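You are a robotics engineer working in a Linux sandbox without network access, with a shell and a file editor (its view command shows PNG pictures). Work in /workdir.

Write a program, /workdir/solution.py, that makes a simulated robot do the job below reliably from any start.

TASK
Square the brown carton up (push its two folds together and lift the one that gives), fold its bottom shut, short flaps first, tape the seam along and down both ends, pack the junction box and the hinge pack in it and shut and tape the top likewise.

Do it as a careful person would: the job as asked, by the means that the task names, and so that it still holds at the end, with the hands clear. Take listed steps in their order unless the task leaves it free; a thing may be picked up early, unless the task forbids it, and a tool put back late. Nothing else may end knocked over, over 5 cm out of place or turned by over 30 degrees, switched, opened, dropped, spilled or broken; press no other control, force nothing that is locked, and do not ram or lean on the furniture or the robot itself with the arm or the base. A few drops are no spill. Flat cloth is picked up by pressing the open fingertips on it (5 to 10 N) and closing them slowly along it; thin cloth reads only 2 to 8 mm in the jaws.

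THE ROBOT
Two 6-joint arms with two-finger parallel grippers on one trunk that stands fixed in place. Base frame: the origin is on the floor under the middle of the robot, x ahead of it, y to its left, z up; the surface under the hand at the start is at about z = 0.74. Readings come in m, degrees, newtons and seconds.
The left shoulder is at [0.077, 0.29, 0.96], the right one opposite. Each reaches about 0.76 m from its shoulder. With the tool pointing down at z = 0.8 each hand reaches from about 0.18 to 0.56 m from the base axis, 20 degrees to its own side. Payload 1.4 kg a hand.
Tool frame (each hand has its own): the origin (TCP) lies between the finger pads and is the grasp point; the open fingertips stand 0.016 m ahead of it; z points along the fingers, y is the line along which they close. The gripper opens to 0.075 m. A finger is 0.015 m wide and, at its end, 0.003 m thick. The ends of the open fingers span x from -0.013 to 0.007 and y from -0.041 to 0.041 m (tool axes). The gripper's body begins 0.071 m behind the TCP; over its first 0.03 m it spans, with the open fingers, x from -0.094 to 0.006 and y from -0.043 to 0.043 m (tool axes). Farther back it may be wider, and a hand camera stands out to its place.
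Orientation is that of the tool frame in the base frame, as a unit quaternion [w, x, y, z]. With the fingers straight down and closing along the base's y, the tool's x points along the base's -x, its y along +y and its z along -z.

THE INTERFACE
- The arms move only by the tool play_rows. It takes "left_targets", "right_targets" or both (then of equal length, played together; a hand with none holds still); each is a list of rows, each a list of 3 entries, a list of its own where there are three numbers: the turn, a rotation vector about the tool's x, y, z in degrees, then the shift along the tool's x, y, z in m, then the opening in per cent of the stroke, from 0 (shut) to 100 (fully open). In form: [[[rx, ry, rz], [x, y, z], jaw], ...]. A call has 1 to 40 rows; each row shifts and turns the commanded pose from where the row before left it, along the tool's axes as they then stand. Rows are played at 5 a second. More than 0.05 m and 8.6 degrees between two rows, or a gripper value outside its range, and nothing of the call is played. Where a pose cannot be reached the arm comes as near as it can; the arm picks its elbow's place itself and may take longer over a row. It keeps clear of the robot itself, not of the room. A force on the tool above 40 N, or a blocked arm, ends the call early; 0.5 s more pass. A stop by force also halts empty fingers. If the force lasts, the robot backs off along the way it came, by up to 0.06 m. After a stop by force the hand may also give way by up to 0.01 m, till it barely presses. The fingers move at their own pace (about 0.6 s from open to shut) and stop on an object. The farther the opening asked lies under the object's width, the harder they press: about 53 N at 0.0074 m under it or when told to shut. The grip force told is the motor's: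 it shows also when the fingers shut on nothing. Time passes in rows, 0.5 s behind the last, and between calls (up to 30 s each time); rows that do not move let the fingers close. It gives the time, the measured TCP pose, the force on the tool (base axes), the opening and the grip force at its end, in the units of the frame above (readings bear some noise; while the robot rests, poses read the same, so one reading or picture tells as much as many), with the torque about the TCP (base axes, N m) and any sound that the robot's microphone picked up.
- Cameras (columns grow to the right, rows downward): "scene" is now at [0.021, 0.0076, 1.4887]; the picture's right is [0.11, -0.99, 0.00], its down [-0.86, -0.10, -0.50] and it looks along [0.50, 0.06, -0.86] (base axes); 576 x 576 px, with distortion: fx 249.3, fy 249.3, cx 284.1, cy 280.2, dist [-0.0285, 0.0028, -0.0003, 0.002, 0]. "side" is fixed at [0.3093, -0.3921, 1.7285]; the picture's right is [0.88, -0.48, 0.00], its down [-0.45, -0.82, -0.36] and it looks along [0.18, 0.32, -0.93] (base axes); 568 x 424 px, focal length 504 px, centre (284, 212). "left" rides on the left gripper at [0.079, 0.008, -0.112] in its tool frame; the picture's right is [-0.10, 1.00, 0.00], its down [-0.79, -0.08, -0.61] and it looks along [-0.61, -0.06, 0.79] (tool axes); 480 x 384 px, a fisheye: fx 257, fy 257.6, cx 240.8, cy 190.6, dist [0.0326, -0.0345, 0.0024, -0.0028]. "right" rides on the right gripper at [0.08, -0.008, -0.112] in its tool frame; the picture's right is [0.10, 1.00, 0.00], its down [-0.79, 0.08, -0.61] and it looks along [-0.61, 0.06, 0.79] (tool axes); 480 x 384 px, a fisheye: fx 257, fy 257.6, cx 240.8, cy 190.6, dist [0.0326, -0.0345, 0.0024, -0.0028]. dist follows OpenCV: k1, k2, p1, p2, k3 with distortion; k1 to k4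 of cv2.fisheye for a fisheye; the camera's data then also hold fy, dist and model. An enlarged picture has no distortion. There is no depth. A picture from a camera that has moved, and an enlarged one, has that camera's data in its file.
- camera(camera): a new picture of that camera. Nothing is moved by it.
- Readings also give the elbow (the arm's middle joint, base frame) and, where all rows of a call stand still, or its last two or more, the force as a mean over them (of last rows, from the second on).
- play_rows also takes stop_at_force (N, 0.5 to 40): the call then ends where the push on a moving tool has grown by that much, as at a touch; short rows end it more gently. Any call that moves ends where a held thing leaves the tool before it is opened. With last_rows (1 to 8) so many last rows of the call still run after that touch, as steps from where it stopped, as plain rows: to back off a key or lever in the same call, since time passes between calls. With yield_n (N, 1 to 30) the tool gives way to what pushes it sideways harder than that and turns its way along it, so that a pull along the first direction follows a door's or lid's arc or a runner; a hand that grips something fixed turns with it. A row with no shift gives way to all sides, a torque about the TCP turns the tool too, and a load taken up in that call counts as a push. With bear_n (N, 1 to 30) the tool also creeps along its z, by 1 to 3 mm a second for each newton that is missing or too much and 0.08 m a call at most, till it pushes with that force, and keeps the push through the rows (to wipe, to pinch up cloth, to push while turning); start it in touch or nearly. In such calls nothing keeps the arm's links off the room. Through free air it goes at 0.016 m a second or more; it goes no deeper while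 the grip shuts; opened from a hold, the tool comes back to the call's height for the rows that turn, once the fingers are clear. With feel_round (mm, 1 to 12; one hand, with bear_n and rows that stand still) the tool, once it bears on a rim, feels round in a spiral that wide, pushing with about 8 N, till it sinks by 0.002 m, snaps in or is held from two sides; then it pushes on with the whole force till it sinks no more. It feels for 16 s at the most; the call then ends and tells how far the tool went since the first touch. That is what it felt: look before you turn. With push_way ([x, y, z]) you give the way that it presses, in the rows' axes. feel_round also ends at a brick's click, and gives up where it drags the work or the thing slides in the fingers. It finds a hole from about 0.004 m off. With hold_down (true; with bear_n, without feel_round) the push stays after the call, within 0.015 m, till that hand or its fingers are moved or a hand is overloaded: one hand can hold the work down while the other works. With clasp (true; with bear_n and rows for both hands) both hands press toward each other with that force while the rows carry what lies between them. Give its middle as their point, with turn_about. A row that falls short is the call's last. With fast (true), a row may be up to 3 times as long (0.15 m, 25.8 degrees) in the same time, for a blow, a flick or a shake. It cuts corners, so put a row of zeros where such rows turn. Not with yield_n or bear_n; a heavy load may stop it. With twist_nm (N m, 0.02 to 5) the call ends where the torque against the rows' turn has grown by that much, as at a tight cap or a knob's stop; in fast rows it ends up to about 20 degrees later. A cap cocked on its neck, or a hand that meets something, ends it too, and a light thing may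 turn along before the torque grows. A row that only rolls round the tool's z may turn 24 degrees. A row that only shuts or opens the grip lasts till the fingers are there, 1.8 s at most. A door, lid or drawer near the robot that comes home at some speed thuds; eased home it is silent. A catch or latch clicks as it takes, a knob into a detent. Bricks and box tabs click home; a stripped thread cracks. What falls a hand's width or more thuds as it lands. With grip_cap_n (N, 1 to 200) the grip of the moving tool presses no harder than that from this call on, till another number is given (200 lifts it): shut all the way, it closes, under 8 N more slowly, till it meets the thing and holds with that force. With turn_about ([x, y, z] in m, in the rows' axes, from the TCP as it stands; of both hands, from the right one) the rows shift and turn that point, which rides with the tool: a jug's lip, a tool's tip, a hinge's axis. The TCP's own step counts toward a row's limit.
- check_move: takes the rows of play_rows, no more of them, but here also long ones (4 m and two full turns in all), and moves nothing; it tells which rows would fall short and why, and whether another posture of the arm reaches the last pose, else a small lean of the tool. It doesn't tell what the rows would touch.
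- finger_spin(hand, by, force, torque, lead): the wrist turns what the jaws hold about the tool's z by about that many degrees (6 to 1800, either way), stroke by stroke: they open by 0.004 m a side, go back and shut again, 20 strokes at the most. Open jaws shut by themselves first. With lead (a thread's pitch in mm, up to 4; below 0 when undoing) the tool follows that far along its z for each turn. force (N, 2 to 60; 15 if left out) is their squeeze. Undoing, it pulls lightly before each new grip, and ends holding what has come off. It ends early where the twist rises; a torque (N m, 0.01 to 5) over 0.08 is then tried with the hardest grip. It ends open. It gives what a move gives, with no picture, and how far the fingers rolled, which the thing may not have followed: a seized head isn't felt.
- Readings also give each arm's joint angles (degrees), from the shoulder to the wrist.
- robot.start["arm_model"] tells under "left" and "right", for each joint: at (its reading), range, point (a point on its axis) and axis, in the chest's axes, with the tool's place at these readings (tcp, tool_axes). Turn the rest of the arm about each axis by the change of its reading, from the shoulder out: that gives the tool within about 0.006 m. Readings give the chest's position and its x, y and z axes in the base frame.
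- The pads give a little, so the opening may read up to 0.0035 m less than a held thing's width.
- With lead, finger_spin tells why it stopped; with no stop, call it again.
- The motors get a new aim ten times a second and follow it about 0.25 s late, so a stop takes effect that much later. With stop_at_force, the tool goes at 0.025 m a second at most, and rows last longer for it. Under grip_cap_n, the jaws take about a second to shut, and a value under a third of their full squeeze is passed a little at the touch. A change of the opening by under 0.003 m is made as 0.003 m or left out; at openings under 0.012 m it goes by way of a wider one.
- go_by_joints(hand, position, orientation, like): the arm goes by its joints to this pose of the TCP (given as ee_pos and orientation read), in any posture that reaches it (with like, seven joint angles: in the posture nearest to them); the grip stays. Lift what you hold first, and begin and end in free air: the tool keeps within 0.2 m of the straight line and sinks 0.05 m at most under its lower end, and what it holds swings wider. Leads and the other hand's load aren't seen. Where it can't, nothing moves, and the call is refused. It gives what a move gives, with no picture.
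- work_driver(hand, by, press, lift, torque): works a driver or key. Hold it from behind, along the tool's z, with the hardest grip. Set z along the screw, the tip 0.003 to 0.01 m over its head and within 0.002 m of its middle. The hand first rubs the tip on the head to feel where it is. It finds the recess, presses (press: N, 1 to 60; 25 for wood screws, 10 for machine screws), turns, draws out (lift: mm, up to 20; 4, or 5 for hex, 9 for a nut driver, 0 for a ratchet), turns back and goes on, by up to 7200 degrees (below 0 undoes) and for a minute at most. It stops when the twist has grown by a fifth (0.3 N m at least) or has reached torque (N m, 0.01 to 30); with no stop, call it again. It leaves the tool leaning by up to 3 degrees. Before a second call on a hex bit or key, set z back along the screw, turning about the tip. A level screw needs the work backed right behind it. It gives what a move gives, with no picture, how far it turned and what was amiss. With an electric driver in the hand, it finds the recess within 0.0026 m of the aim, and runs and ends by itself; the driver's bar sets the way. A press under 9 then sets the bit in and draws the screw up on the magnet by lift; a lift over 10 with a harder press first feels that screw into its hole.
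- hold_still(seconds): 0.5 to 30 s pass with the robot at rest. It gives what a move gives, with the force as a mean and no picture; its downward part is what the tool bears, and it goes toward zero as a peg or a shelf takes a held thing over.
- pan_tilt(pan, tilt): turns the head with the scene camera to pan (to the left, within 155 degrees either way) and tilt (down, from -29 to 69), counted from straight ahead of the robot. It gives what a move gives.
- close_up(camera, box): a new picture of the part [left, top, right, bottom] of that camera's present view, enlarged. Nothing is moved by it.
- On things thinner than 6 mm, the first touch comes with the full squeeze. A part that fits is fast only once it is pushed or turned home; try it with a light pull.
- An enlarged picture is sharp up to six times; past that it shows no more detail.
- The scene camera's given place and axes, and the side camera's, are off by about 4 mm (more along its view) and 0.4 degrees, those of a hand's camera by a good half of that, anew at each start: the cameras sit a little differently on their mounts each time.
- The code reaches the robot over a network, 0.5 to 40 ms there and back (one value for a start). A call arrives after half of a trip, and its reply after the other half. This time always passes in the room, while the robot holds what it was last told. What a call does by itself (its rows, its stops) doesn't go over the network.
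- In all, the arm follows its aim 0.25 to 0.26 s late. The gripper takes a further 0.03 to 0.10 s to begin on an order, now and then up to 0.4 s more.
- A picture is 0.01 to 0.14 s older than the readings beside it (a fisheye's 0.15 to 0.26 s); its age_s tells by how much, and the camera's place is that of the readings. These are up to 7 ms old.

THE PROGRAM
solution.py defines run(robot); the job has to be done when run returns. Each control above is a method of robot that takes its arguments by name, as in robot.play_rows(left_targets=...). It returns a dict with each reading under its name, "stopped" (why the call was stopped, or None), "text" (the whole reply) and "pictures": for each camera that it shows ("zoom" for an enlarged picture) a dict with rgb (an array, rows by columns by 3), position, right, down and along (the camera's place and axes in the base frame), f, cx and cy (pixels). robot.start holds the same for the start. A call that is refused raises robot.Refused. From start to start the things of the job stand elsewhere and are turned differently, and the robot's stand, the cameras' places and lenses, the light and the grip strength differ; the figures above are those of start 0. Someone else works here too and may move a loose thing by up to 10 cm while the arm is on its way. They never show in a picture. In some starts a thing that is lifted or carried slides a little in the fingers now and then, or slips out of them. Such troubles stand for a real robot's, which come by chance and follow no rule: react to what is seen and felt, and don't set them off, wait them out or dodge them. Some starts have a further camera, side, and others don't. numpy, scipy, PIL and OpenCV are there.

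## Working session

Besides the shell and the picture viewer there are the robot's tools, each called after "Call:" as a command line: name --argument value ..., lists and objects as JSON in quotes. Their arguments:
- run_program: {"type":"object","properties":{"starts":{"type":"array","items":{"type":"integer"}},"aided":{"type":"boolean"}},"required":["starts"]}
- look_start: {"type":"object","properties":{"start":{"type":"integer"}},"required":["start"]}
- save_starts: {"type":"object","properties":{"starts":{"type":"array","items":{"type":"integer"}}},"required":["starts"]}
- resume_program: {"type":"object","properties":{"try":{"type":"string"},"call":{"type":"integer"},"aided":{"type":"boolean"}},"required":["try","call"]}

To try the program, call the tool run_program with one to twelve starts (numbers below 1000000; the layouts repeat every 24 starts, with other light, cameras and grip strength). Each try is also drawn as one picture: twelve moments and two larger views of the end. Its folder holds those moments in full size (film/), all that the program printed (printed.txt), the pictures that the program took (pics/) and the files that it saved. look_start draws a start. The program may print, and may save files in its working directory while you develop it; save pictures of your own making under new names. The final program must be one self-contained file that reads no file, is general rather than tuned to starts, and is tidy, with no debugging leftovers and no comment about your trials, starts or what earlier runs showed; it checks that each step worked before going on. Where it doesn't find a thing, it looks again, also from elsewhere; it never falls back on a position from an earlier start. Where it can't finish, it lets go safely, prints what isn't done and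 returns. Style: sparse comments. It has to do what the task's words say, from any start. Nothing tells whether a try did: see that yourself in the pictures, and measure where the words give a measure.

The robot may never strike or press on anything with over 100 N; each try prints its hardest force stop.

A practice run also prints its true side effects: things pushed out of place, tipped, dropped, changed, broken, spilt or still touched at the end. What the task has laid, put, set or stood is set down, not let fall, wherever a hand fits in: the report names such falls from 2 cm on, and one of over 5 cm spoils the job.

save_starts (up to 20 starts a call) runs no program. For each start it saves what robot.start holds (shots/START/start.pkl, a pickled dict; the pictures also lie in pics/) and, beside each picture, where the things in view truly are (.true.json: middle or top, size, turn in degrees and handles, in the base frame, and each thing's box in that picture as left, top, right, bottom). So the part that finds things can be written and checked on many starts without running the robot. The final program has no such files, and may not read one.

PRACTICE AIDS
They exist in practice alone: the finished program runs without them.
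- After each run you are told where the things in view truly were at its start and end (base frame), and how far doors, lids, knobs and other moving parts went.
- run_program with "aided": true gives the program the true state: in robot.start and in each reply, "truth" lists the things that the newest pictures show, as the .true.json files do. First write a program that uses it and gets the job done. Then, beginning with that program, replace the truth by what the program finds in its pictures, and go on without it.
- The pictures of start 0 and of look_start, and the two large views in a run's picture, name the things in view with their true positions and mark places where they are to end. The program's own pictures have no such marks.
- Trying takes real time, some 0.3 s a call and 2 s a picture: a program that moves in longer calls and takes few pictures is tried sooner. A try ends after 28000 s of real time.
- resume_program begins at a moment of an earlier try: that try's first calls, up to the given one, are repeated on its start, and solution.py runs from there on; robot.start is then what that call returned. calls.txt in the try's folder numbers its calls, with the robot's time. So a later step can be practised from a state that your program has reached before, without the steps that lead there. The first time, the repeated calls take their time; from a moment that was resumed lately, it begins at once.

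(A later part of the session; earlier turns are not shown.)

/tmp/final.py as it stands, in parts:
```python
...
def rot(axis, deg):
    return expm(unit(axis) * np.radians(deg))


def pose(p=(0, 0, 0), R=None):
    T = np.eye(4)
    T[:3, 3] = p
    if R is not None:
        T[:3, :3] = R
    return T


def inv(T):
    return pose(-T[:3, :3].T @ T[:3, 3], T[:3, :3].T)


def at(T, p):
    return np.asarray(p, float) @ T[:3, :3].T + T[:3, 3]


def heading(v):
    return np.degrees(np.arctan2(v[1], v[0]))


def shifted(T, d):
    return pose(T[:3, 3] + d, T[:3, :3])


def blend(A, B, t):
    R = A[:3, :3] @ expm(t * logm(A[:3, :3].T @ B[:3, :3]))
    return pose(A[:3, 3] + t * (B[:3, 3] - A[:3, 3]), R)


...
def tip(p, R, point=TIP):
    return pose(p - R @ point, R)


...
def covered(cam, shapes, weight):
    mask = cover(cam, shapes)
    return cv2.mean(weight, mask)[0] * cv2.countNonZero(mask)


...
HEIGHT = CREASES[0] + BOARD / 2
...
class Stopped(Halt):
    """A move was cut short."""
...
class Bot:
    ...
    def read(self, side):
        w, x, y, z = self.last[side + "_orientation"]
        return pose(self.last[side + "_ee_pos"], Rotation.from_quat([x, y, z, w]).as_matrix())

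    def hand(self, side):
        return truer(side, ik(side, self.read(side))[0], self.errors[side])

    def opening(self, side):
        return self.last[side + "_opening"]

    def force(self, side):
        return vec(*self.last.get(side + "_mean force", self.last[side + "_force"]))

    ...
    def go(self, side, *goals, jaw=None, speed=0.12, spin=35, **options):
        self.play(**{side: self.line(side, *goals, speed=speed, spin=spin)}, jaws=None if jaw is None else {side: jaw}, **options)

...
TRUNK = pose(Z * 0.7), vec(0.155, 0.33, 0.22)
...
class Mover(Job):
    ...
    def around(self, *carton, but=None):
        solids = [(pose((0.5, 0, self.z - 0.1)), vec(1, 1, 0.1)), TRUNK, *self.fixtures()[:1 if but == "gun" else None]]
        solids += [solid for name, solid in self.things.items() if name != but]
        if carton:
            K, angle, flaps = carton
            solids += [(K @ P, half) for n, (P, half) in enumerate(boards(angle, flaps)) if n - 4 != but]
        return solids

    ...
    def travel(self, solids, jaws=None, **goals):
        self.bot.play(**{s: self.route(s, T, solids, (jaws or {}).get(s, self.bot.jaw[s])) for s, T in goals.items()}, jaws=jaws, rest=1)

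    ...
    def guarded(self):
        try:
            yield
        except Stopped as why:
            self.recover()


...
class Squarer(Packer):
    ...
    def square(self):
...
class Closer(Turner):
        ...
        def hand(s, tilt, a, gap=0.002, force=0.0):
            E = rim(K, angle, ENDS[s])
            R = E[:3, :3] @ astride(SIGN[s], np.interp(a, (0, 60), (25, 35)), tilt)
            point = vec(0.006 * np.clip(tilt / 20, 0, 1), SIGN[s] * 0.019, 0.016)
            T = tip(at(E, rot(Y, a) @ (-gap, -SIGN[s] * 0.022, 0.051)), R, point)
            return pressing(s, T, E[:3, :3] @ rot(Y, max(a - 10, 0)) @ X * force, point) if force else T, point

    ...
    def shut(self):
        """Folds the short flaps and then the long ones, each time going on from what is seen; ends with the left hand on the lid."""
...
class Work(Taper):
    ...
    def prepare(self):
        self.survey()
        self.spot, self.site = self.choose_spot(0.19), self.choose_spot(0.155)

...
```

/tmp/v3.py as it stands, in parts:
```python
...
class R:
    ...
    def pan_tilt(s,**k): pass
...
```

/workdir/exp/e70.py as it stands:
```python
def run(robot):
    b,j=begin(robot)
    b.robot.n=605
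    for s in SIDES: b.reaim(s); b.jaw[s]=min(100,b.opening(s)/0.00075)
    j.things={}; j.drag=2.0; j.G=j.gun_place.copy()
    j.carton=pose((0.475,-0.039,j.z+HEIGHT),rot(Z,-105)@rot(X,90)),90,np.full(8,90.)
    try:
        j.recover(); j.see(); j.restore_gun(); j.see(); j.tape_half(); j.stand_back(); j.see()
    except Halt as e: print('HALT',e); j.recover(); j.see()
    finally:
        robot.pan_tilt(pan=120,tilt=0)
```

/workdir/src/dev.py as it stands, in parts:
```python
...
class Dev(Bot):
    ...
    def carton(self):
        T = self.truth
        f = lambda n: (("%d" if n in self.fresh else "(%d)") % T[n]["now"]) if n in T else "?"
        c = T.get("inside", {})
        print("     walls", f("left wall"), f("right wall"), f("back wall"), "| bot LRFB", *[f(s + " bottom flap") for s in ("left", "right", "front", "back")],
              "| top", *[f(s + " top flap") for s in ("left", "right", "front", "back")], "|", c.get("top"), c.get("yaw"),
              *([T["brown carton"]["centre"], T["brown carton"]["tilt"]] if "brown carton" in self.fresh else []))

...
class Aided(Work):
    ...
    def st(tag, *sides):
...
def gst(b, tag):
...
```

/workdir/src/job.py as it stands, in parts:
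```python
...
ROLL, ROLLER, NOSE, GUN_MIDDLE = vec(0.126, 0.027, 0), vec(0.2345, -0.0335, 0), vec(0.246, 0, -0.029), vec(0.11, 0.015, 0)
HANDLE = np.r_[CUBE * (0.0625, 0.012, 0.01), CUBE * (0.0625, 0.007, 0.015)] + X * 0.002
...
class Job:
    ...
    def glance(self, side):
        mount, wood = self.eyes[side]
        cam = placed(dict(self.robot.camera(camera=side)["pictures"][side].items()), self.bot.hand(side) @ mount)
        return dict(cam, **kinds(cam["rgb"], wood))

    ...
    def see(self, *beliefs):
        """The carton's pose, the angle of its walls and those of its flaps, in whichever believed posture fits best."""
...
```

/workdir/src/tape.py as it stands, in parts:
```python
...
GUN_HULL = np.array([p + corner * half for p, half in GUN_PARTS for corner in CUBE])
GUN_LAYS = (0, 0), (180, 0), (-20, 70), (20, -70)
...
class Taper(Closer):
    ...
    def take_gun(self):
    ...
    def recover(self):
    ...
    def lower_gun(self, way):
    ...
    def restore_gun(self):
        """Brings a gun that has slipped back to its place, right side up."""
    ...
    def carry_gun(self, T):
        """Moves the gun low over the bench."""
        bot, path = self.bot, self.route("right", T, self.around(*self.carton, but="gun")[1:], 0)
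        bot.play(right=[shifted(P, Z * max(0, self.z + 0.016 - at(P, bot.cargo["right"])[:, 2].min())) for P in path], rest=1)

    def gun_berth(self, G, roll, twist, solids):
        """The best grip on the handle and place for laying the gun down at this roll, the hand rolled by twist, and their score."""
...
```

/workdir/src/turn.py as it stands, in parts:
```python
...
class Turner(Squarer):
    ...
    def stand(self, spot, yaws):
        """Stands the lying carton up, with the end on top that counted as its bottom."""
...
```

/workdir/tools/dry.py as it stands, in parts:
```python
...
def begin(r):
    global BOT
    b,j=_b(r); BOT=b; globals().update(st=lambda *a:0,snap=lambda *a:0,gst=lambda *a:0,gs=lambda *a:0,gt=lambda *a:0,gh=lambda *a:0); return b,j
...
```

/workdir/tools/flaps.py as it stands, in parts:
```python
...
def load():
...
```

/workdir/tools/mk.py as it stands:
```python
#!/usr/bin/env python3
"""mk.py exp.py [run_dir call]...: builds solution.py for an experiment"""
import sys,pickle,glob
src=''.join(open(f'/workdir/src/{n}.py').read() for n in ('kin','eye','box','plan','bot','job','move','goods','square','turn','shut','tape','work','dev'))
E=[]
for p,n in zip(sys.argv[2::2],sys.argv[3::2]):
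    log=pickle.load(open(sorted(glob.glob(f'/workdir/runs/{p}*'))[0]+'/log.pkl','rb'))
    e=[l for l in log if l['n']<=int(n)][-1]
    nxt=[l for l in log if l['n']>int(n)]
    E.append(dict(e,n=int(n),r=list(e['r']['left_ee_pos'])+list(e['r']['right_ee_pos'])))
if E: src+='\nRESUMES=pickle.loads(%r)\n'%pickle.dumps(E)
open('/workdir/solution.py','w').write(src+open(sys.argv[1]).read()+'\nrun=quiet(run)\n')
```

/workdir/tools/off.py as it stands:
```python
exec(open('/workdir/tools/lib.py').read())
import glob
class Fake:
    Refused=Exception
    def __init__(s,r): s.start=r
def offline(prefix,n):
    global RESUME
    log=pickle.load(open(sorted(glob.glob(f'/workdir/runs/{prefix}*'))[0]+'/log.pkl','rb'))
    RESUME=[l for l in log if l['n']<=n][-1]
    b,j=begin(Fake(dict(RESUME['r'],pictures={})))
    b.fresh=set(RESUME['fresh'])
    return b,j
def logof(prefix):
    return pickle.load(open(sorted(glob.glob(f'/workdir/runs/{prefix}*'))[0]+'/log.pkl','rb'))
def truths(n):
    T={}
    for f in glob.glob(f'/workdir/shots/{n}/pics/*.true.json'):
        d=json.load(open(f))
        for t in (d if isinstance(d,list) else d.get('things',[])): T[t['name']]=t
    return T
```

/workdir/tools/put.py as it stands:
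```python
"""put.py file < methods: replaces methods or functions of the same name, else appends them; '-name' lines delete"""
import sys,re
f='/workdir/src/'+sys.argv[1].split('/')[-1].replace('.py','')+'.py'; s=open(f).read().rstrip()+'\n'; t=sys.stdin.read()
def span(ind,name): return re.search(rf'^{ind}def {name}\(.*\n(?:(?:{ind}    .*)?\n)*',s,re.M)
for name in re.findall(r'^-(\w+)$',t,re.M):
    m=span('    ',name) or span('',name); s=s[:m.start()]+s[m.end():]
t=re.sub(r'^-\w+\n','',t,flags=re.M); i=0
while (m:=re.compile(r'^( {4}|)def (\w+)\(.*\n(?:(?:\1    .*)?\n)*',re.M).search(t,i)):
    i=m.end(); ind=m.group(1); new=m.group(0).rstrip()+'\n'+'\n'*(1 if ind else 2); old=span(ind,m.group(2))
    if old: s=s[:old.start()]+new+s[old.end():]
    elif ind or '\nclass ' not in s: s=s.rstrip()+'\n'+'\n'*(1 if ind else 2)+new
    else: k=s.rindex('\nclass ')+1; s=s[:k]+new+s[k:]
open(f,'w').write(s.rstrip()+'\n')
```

View /workdir/runs/132_start122/film.png

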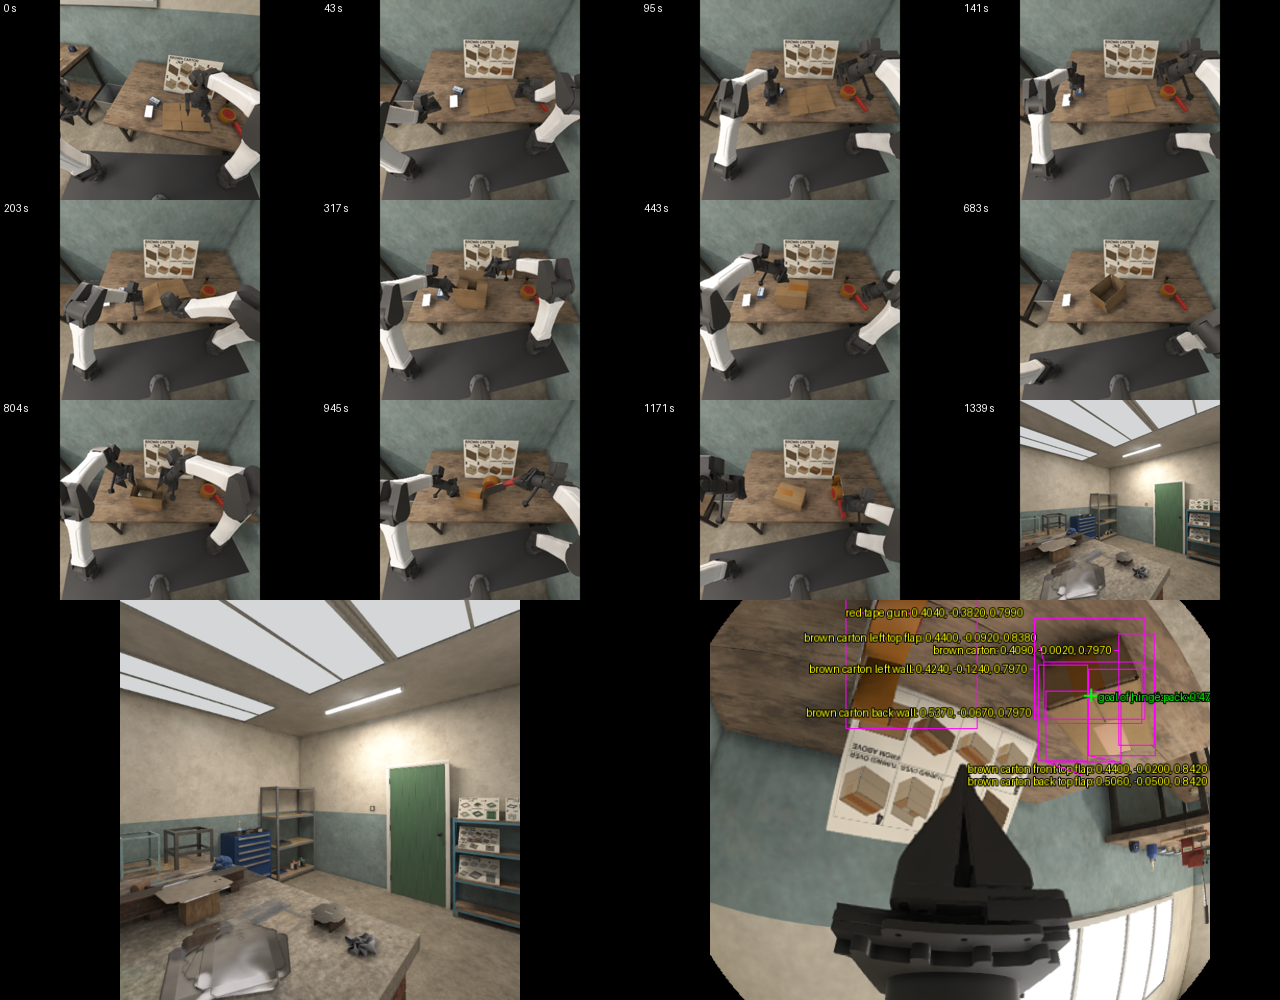

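```bash
cd /workdir; grep -h " handle " runs/127_start11[0-8]/out.txt | sed 's/.* o//' | sort -n | uniq -c | tr '\n' ' '; python3 - <<'E'
exec(open('tools/data.py').read())
log=logof('132_start122')
for l in log:
    if l['n'] in (621,622,623,624,625,626,627,628,629,634,635,657,658):
        b,j=offline('132_start122',l['n']); g=l['truth']['red tape gun']; T=b.hand('right')
        print(l['n'],'o',round(b.opening('right')*1000,1),'F',b.force('right').round(),'hand',T[:3,3].round(3),'z',T[:3,2].round(2),'y',T[:3,1].round(2),'| handle in tool',(at(inv(T),g['handles'][0])*1000).round(),'centre',(at(inv(T),g['centre'])*1000).round(),g['tilt'],'red tape gun' in l['fresh'])
print(g)
E
ls runs/132_start122/pics | grep png | head -30 | tr '\n' ' '
```

```text
     34 22 621 o 60.0 F [-4. -3. -1.] hand [ 0.42 -0.11  0.91] z [ 0.04  0.12 -0.99] y [-0.91  0.42  0.01] | handle in tool [-2. -7. 51.] centre [89. -2. 79.] 90 True
622 o 60.2 F [ 1. -2.  8.] hand [ 0.425 -0.108  0.873] z [ 0.06  0.1  -0.99] y [-0.9   0.43 -0.02] | handle in tool [-0. -7.  9.] centre [91. -9. 37.] 114 True
623 o 21.8 F [-1. -1.  2.] hand [ 0.424 -0.106  0.856] z [ 0.05  0.11 -0.99] y [-0.9   0.44  0.  ] | handle in tool [22.  5. -5.] centre [113.  23.  18.] 159 True
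624 o 21.8 F [ 0.  1. -6.] hand [ 0.424 -0.105  0.881] z [ 0.05  0.11 -0.99] y [-0.9   0.44  0.  ] | handle in tool [21.  5. -4.] centre [111.  23.  21.] 158 True
625 o 21.8 F [1. 1. 0.] hand [ 0.34 -0.36  0.82] z [ 0.18  0.93 -0.32] y [ 0.03 -0.34 -0.94] | handle in tool [ 12. -14.   6.] centre [102.   3.  32.] 108 True
626 o 21.8 F [-0.  2.  2.] hand [ 0.339 -0.36   0.819] z [ 0.18  0.93 -0.32] y [ 0.03 -0.33 -0.94] | handle in tool [ 12. -14.   6.] centre [103.   2.  32.] 108 True
627 o 22.3 F [-4.  2.  9.] hand [ 0.344 -0.363  0.809] z [ 0.2   0.93 -0.3 ] y [ 0.06 -0.32 -0.95] | handle in tool [ 14. -16.   5.] centre [104.  -3.  30.] 108 True
628 o 52.3 F [-1.  2.  2.] hand [ 0.345 -0.366  0.792] z [ 0.2   0.92 -0.33] y [ 0.01 -0.34 -0.94] | handle in tool [ 10. -10. -12.] centre [103.  -9.   5.] 90 True
629 o 52.3 F [ 1. -2. -0.] hand [ 0.331 -0.408  0.883] z [ 0.26  0.86 -0.44] y [ 0.01 -0.45 -0.89] | handle in tool [-10.  63.  66.] centre [82. 58. 87.] 90 True
634 o 60.5 F [-3.  0.  1.] hand [ 0.334 -0.379  0.784] z [ 0.53 -0.   -0.85] y [-0.    1.   -0.01] | handle in tool [ 24.   3. -11.] centre [-66.   1.  23.] 90 True
635 o 33.8 F [-2. -0.  1.] hand [ 0.338 -0.379  0.785] z [ 0.54 -0.01 -0.84] y [ 0.    1.   -0.01] | handle in tool [ 26.   4. -12.] centre [-62.   3.  23.] 90 True
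657 o 59.5 F [-2.  0. 28.] hand [ 0.313 -0.379  0.794] z [ 0.49 -0.05 -0.87] y [ 0.08  1.   -0.01] | handle in tool [10.  4.  9.] centre [-80.   9.  39.] 90 True
658 o 33.8 F [-3.  0. 30.] hand [ 0.313 -0.379  0.793] z [ 0.49 -0.05 -0.87] y [ 0.07  1.   -0.02] | handle in tool [9. 3. 9.] centre [-81.   5.  39.] 90 True
{'name': 'red tape gun', 'centre': [0.403, -0.38, 0.799], 'size': [0.307, 0.125, 0.058], 'yaw': -3.0, 'tilt': 90, 'foot_top_z': [0.685, 0.912], 'handles': [[0.31, -0.376, 0.781]]}
670_zoom.png 672_zoom.png 674_zoom.png 675_zoom.png 676_zoom.png 677_zoom.png 689_zoom.png 690_zoom.png 701_zoom.png 714_zoom.png 725_zoom.png 738_zoom.png 749_zoom.png 760_zoom.png 772_zoom.png 787_zoom.png 
```

```bash
cd /workdir; python3 tools/put.py tape <<'E'
    def grip_handle(self, T, force, width=0.022):
        self.bot.go("right", T, speed=0.05)
        self.bot.grip("right", 0, grip_cap_n=force); st("handle", "right")
        if not -0.007 < self.bot.opening("right") - width < 0.01:
            raise Stopped("the handle is not in the hand")

    def shift_gun(self, G):
        """Carries the gun toward its place or, if it can only be laid on its back, to where it can be turned over."""
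        bot, solids = self.bot, [*self.around(*self.carton, but="gun"), (TRUNK[0], TRUNK[1] + (0.02, 0.05, 0.05))]
        _, grip, place = max((self.gun_berth(G, *rolls, solids) for rolls in GUN_LAYS), key=lambda one: one[0])
        start, end, H, on_edge = G @ grip, place @ grip, inv(grip), abs(grip[2, 1]); print("shift", _.round(2), grip[:3, 2].round(2), place[:3, 3], heading(place[:3, 0]).round())
        self.travel(self.around(*self.carton), dict(right=80 + 19 * on_edge), right=start @ pose(-Z * 0.055))
        cam = self.glance("right")
        aside = max(np.arange(-0.02, 0.021, 0.002), key=lambda d: covered(cam, [at(G, HANDLE) + d * start[:3, 1]], cam["red"]) - 5e3 * abs(d)); print("aside", round(aside * 1000))
        start = start @ pose(Y * aside)
        self.grip_handle(start, 200, 0.022 + 0.012 * on_edge)
        bot.load["right"], bot.cargo["right"] = (3.3, at(H, GUN_MIDDLE)), at(H, GUN_HULL)
        bot.go("right", shifted(start, Z * 0.025), speed=0.05); gst(bot, "up")
        self.carry_gun(shifted(end, Z * 0.025)); gst(bot, "there")
        self.lower_gun([end, shifted(end, Z * 0.012)])
E
python3 tools/mk.py exp/e70.py 131_start122 43
```

```text
(no output)
```

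Call:
resume_program --try "130_start122" --call 605 --aided true

```text
start 122: the program ran to its end; ended at 1245 s after 115 calls; force stops 0; side effects: none; picture: runs/133_start122/film.png
truly, at the start (base frame, m): brown carton middle [0.451, -0.108, 0.751], turned -91.0 degrees; junction box middle [0.464, 0.092, 0.77], turned -3.0 degrees; brown carton inside top [0.411, -0.108, 0.823], turned -91.0 degrees; hinge pack middle [0.573, 0.054, 0.766], turned 57.0 degrees; brown carton back bottom flap middle [0.368, -0.247, 0.76], turned to 0.0 degrees (shut 90.0, open 0.0); brown carton front bottom flap middle [0.37, -0.107, 0.751], turned to 0.0 degrees (shut 90.0, open 0.0); brown carton left bottom flap middle [0.374, -0.077, 0.757], turned to 0.0 degrees (shut 90.0, open 0.0); brown carton back wall middle [0.449, -0.248, 0.76], turned to 178.0 degrees (shut 90.0, open 0.0); brown carton left wall middle [0.451, -0.078, 0.757], turned to 2.0 degrees (shut 90.0, open 0.0); brown carton back top flap middle [0.53, -0.249, 0.76], turned to 0.0 degrees (shut 90.0, open 0.0); brown carton front top flap middle [0.532, -0.109, 0.751], turned to 0.0 degrees (shut 90.0, open 0.0); brown carton left top flap middle [0.529, -0.079, 0.757], turned to 0.0 degrees (shut 90.0, open 0.0); red tape gun middle [0.415, -0.498, 0.778], turned 11.0 degrees; leaflet middle [0.757, -0.242, 0.882], turned -103.0 degrees
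truly, at the end (base frame, m): brown carton middle [0.411, -0.006, 0.797], turned 63.0 degrees; red tape gun middle [0.433, -0.508, 0.778], turned 11.0 degrees
truly, parts that move: brown carton back bottom flap turns from 90 (shut) to 0 (open) degrees: 0 at the start, 0 to 90 on the way, 90 at the end; brown carton front bottom flap turns from 90 (shut) to 0 (open) degrees: 0 at the start, 0 to 90 on the way, 90 at the end; brown carton left bottom flap turns from 90 (shut) to 0 (open) degrees: 0 at the start, 0 to 89.7 on the way, 89.7 at the end; brown carton back wall turns from 90 (shut) to 0 (open) degrees: 178 at the start, 92.6 to 178 on the way, 92.6 at the end; brown carton left wall turns from 90 (shut) to 0 (open) degrees: 2 at the start, 2 to 87.4 on the way, 87.4 at the end; brown carton back top flap turns from 90 (shut) to 0 (open) degrees: 0 at the start, 0 to 90.4 on the way, 90.3 at the end; brown carton front top flap turns from 90 (shut) to 0 (open) degrees: 0 at the start, 0 to 90.3 on the way, 90.3 at the end; brown carton left top flap turns from 90 (shut) to 0 (open) degrees: 0 at the start, 0 to 90 on the way, 90 at the end
```

```bash
cd /workdir; cut -c1-170 runs/133_start122/out.txt | head -70
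```

```text
<carton 0.93> [613] see [ 0.478 -0.034] -116 err [ 2 2 -10] [0 0 1] a 88/87 f [90 90 90 90]/[90 90 90 90]
!! again tape gun 0.028405504355510668
!! moved tape gun
restore [ 0.4262 -0.1083  0.8525] [-117.   15.  -90.]
berth 0 -8.68 -3.15 -1.3 0 0
berth 180 0.75 0.08 2.31 1740 33
berth -20 1.61 1.0 0.37 1116 32
berth 20 -9.23 -3.26 -1.74 0 35
shift 1.61 [ 0.17  0.98 -0.  ] [ 0.34   -0.36    0.7901] 0.0
aside -8
624 handle K477,-36,797 ypr63,0,90 a87 f0,90,0,0,90,90,90,90 R-85,40,-7 F-1,0,2 o34
625 up K 476 -36 -117 roller 255 -126 12 hat -117 35 90 F -1 1 -5 
!! route right 13.0 8
626 there K 476 -36 -117 roller 252 -15 -221 hat -179 176 19 F 0 0 -2 
628 laid K 476 -36 -117 roller 254 -44 -226 hat 174 169 18 F -1 1 3 
!r-5 !r-8 !! moved tape gun
restore [ 0.3364 -0.3851  0.7685] [12.  0.  0.]
berth 0 2.51 0.77 0.77 0 5
berth 180 -11.12 -3.85 -1.12 1101 39
berth -20 -1.6 -0.79 -0.79 0 29
berth 20 -0.51 -0.42 -0.11 1045 14
shift 2.51 [ 0.34  0.   -0.94] [ 0.3382 -0.5391  0.7685] 12.0
aside -4
637 handle f90,90,0,0,90,90,90,90 R-358,-47,61 F-3,0,1 o22
638 up K 476 -36 -117 roller 258 -51 -226 hat 46 34 1 F 0 0 -6 
639 there K 476 -36 -117 roller 396 -50 -295 hat 43 32 2 F -3 3 -3 
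641 laid K 476 -36 -117 roller 393 -70 -299 hat 23 11 0 F 0 0 2 
!! moved tape gun
restore [ 0.3371 -0.5403  0.7685] [12.  0.  0.]
[647] see [ 0.478 -0.034] -116 err [ 2 2 -10] [0 0 1] a 88/87 f [90 90 90 90]/[90 90 90 90]
[648] see [ 0.478 -0.034] -116 err [ 2 2 -10] [0 0 1] a 88/87 f [90 90 90 90]/[90 90 90 90]
taped 1.0
649 over L66,119,1 F-4,0,-1 o75
650 astride L65,76,0 F0,0,3 o75
651 on L70,43,-3 F1,0,6 o57
652 on L65,37,-7 F0,0,20 o42
[653] see [ 0.478 -0.035] -116 err [ 1 2 -10] [0 0 1] a 88/87 f [90 90 90 90]/[90 90 90 90]
taped 1.0
astray [ 4. -8.]
gun 31.0
659 handle f90,90,90,0,90,90,90,90 R-524,-51,101 F0,1,2 o22
swung 1.0
665 lifted K 476 -36 -117 roller 390 -44 -322 hat 100 89 56 F 0 0 -6 
skew -5
666 beside K 476 -36 -117 roller 173 -52 16 hat 62 35 93 F 0 -3 -4 
667 over K 476 -36 -117 roller 0 26 22 hat 62 37 93 F -2 -1 -6 
(2 13 21 | 6 -10 7)<6,13>(0 12 21 | 3 -1 3)*rip <0,2>(-16 12 4 | -1 -1 0)<2,2>(-17 12 1 | -5 1 -3)*rip <-1,0>(-3 11 1 | -5 1 -1)<0,0>(11 12 5 | -3 0 1)*rip <-0,0>(26 12 7
*snap 710 nose K 476 -36 -117 roller 385 -74 -325 hat 100 89 56 F 0 1 -2 
712 laid K 476 -36 -117 roller 392 -70 -319 hat 22 11 0 F -3 1 3 
715 off f90,90,90,90,90,90,90,90
[717] see [ 0.478 -0.034] -116 err [ 1 2 -10] [0 0 1] a 88/87 f [90 90 90 90]/[90 90 90 90]
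taped 1.0
[719] see [ 0.478 -0.034] -116 err [ 2 2 -10] [0 0 1] a 88/87 f [90 90 90 90]/[90 90 90 90]
```

```bash
cd /workdir; cat > exp/e71.py <<'E'
CAP=1500
def run(robot):
    b,j=begin(robot); rng=np.random.default_rng(int(robot.start["left_ee_pos"][0]*1e5))
    try:
        j.prepare(); j.square(); j.stand(j.site + X * 0.01, (-106, -98))
        for k in range(4):
            j.shut()
            with j.guarded():
                j.take_gun()
                K=j.carton[0]; R=rot(Z, heading(-K[:3,0])) @ rot(Y, 35) @ rot(X, 90)
                place = lambda u, h: tip(at(K, (u, HEIGHT + h, 0)), R, ROLLER) @ inv(j.H)
                low = j.z + 0.04 - K[2, 3] - HEIGHT
                j.carry_gun(place(0.165+rng.uniform(0,0.03),low))
                f=rng.uniform(0,0.3*(k+1)); print("DROP",k,round(f,2))
                b.go("right",blend(b.cmd["right"],place(0.14,0.04),min(f,1)))
                b.go("right",b.cmd["right"]@pose(-Z*0.04),jaw=100,speed=0.06)
                raise Stopped("let go")
            j.see(); j.restore_gun(); print("RESTORED",k); j.see()
    except Halt as e: print('HALT',e); j.recover(); j.see()
    finally:
        robot.pan_tilt(pan=120,tilt=0)
E
python3 tools/mk.py exp/e71.py
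```

```text
(no output)
```

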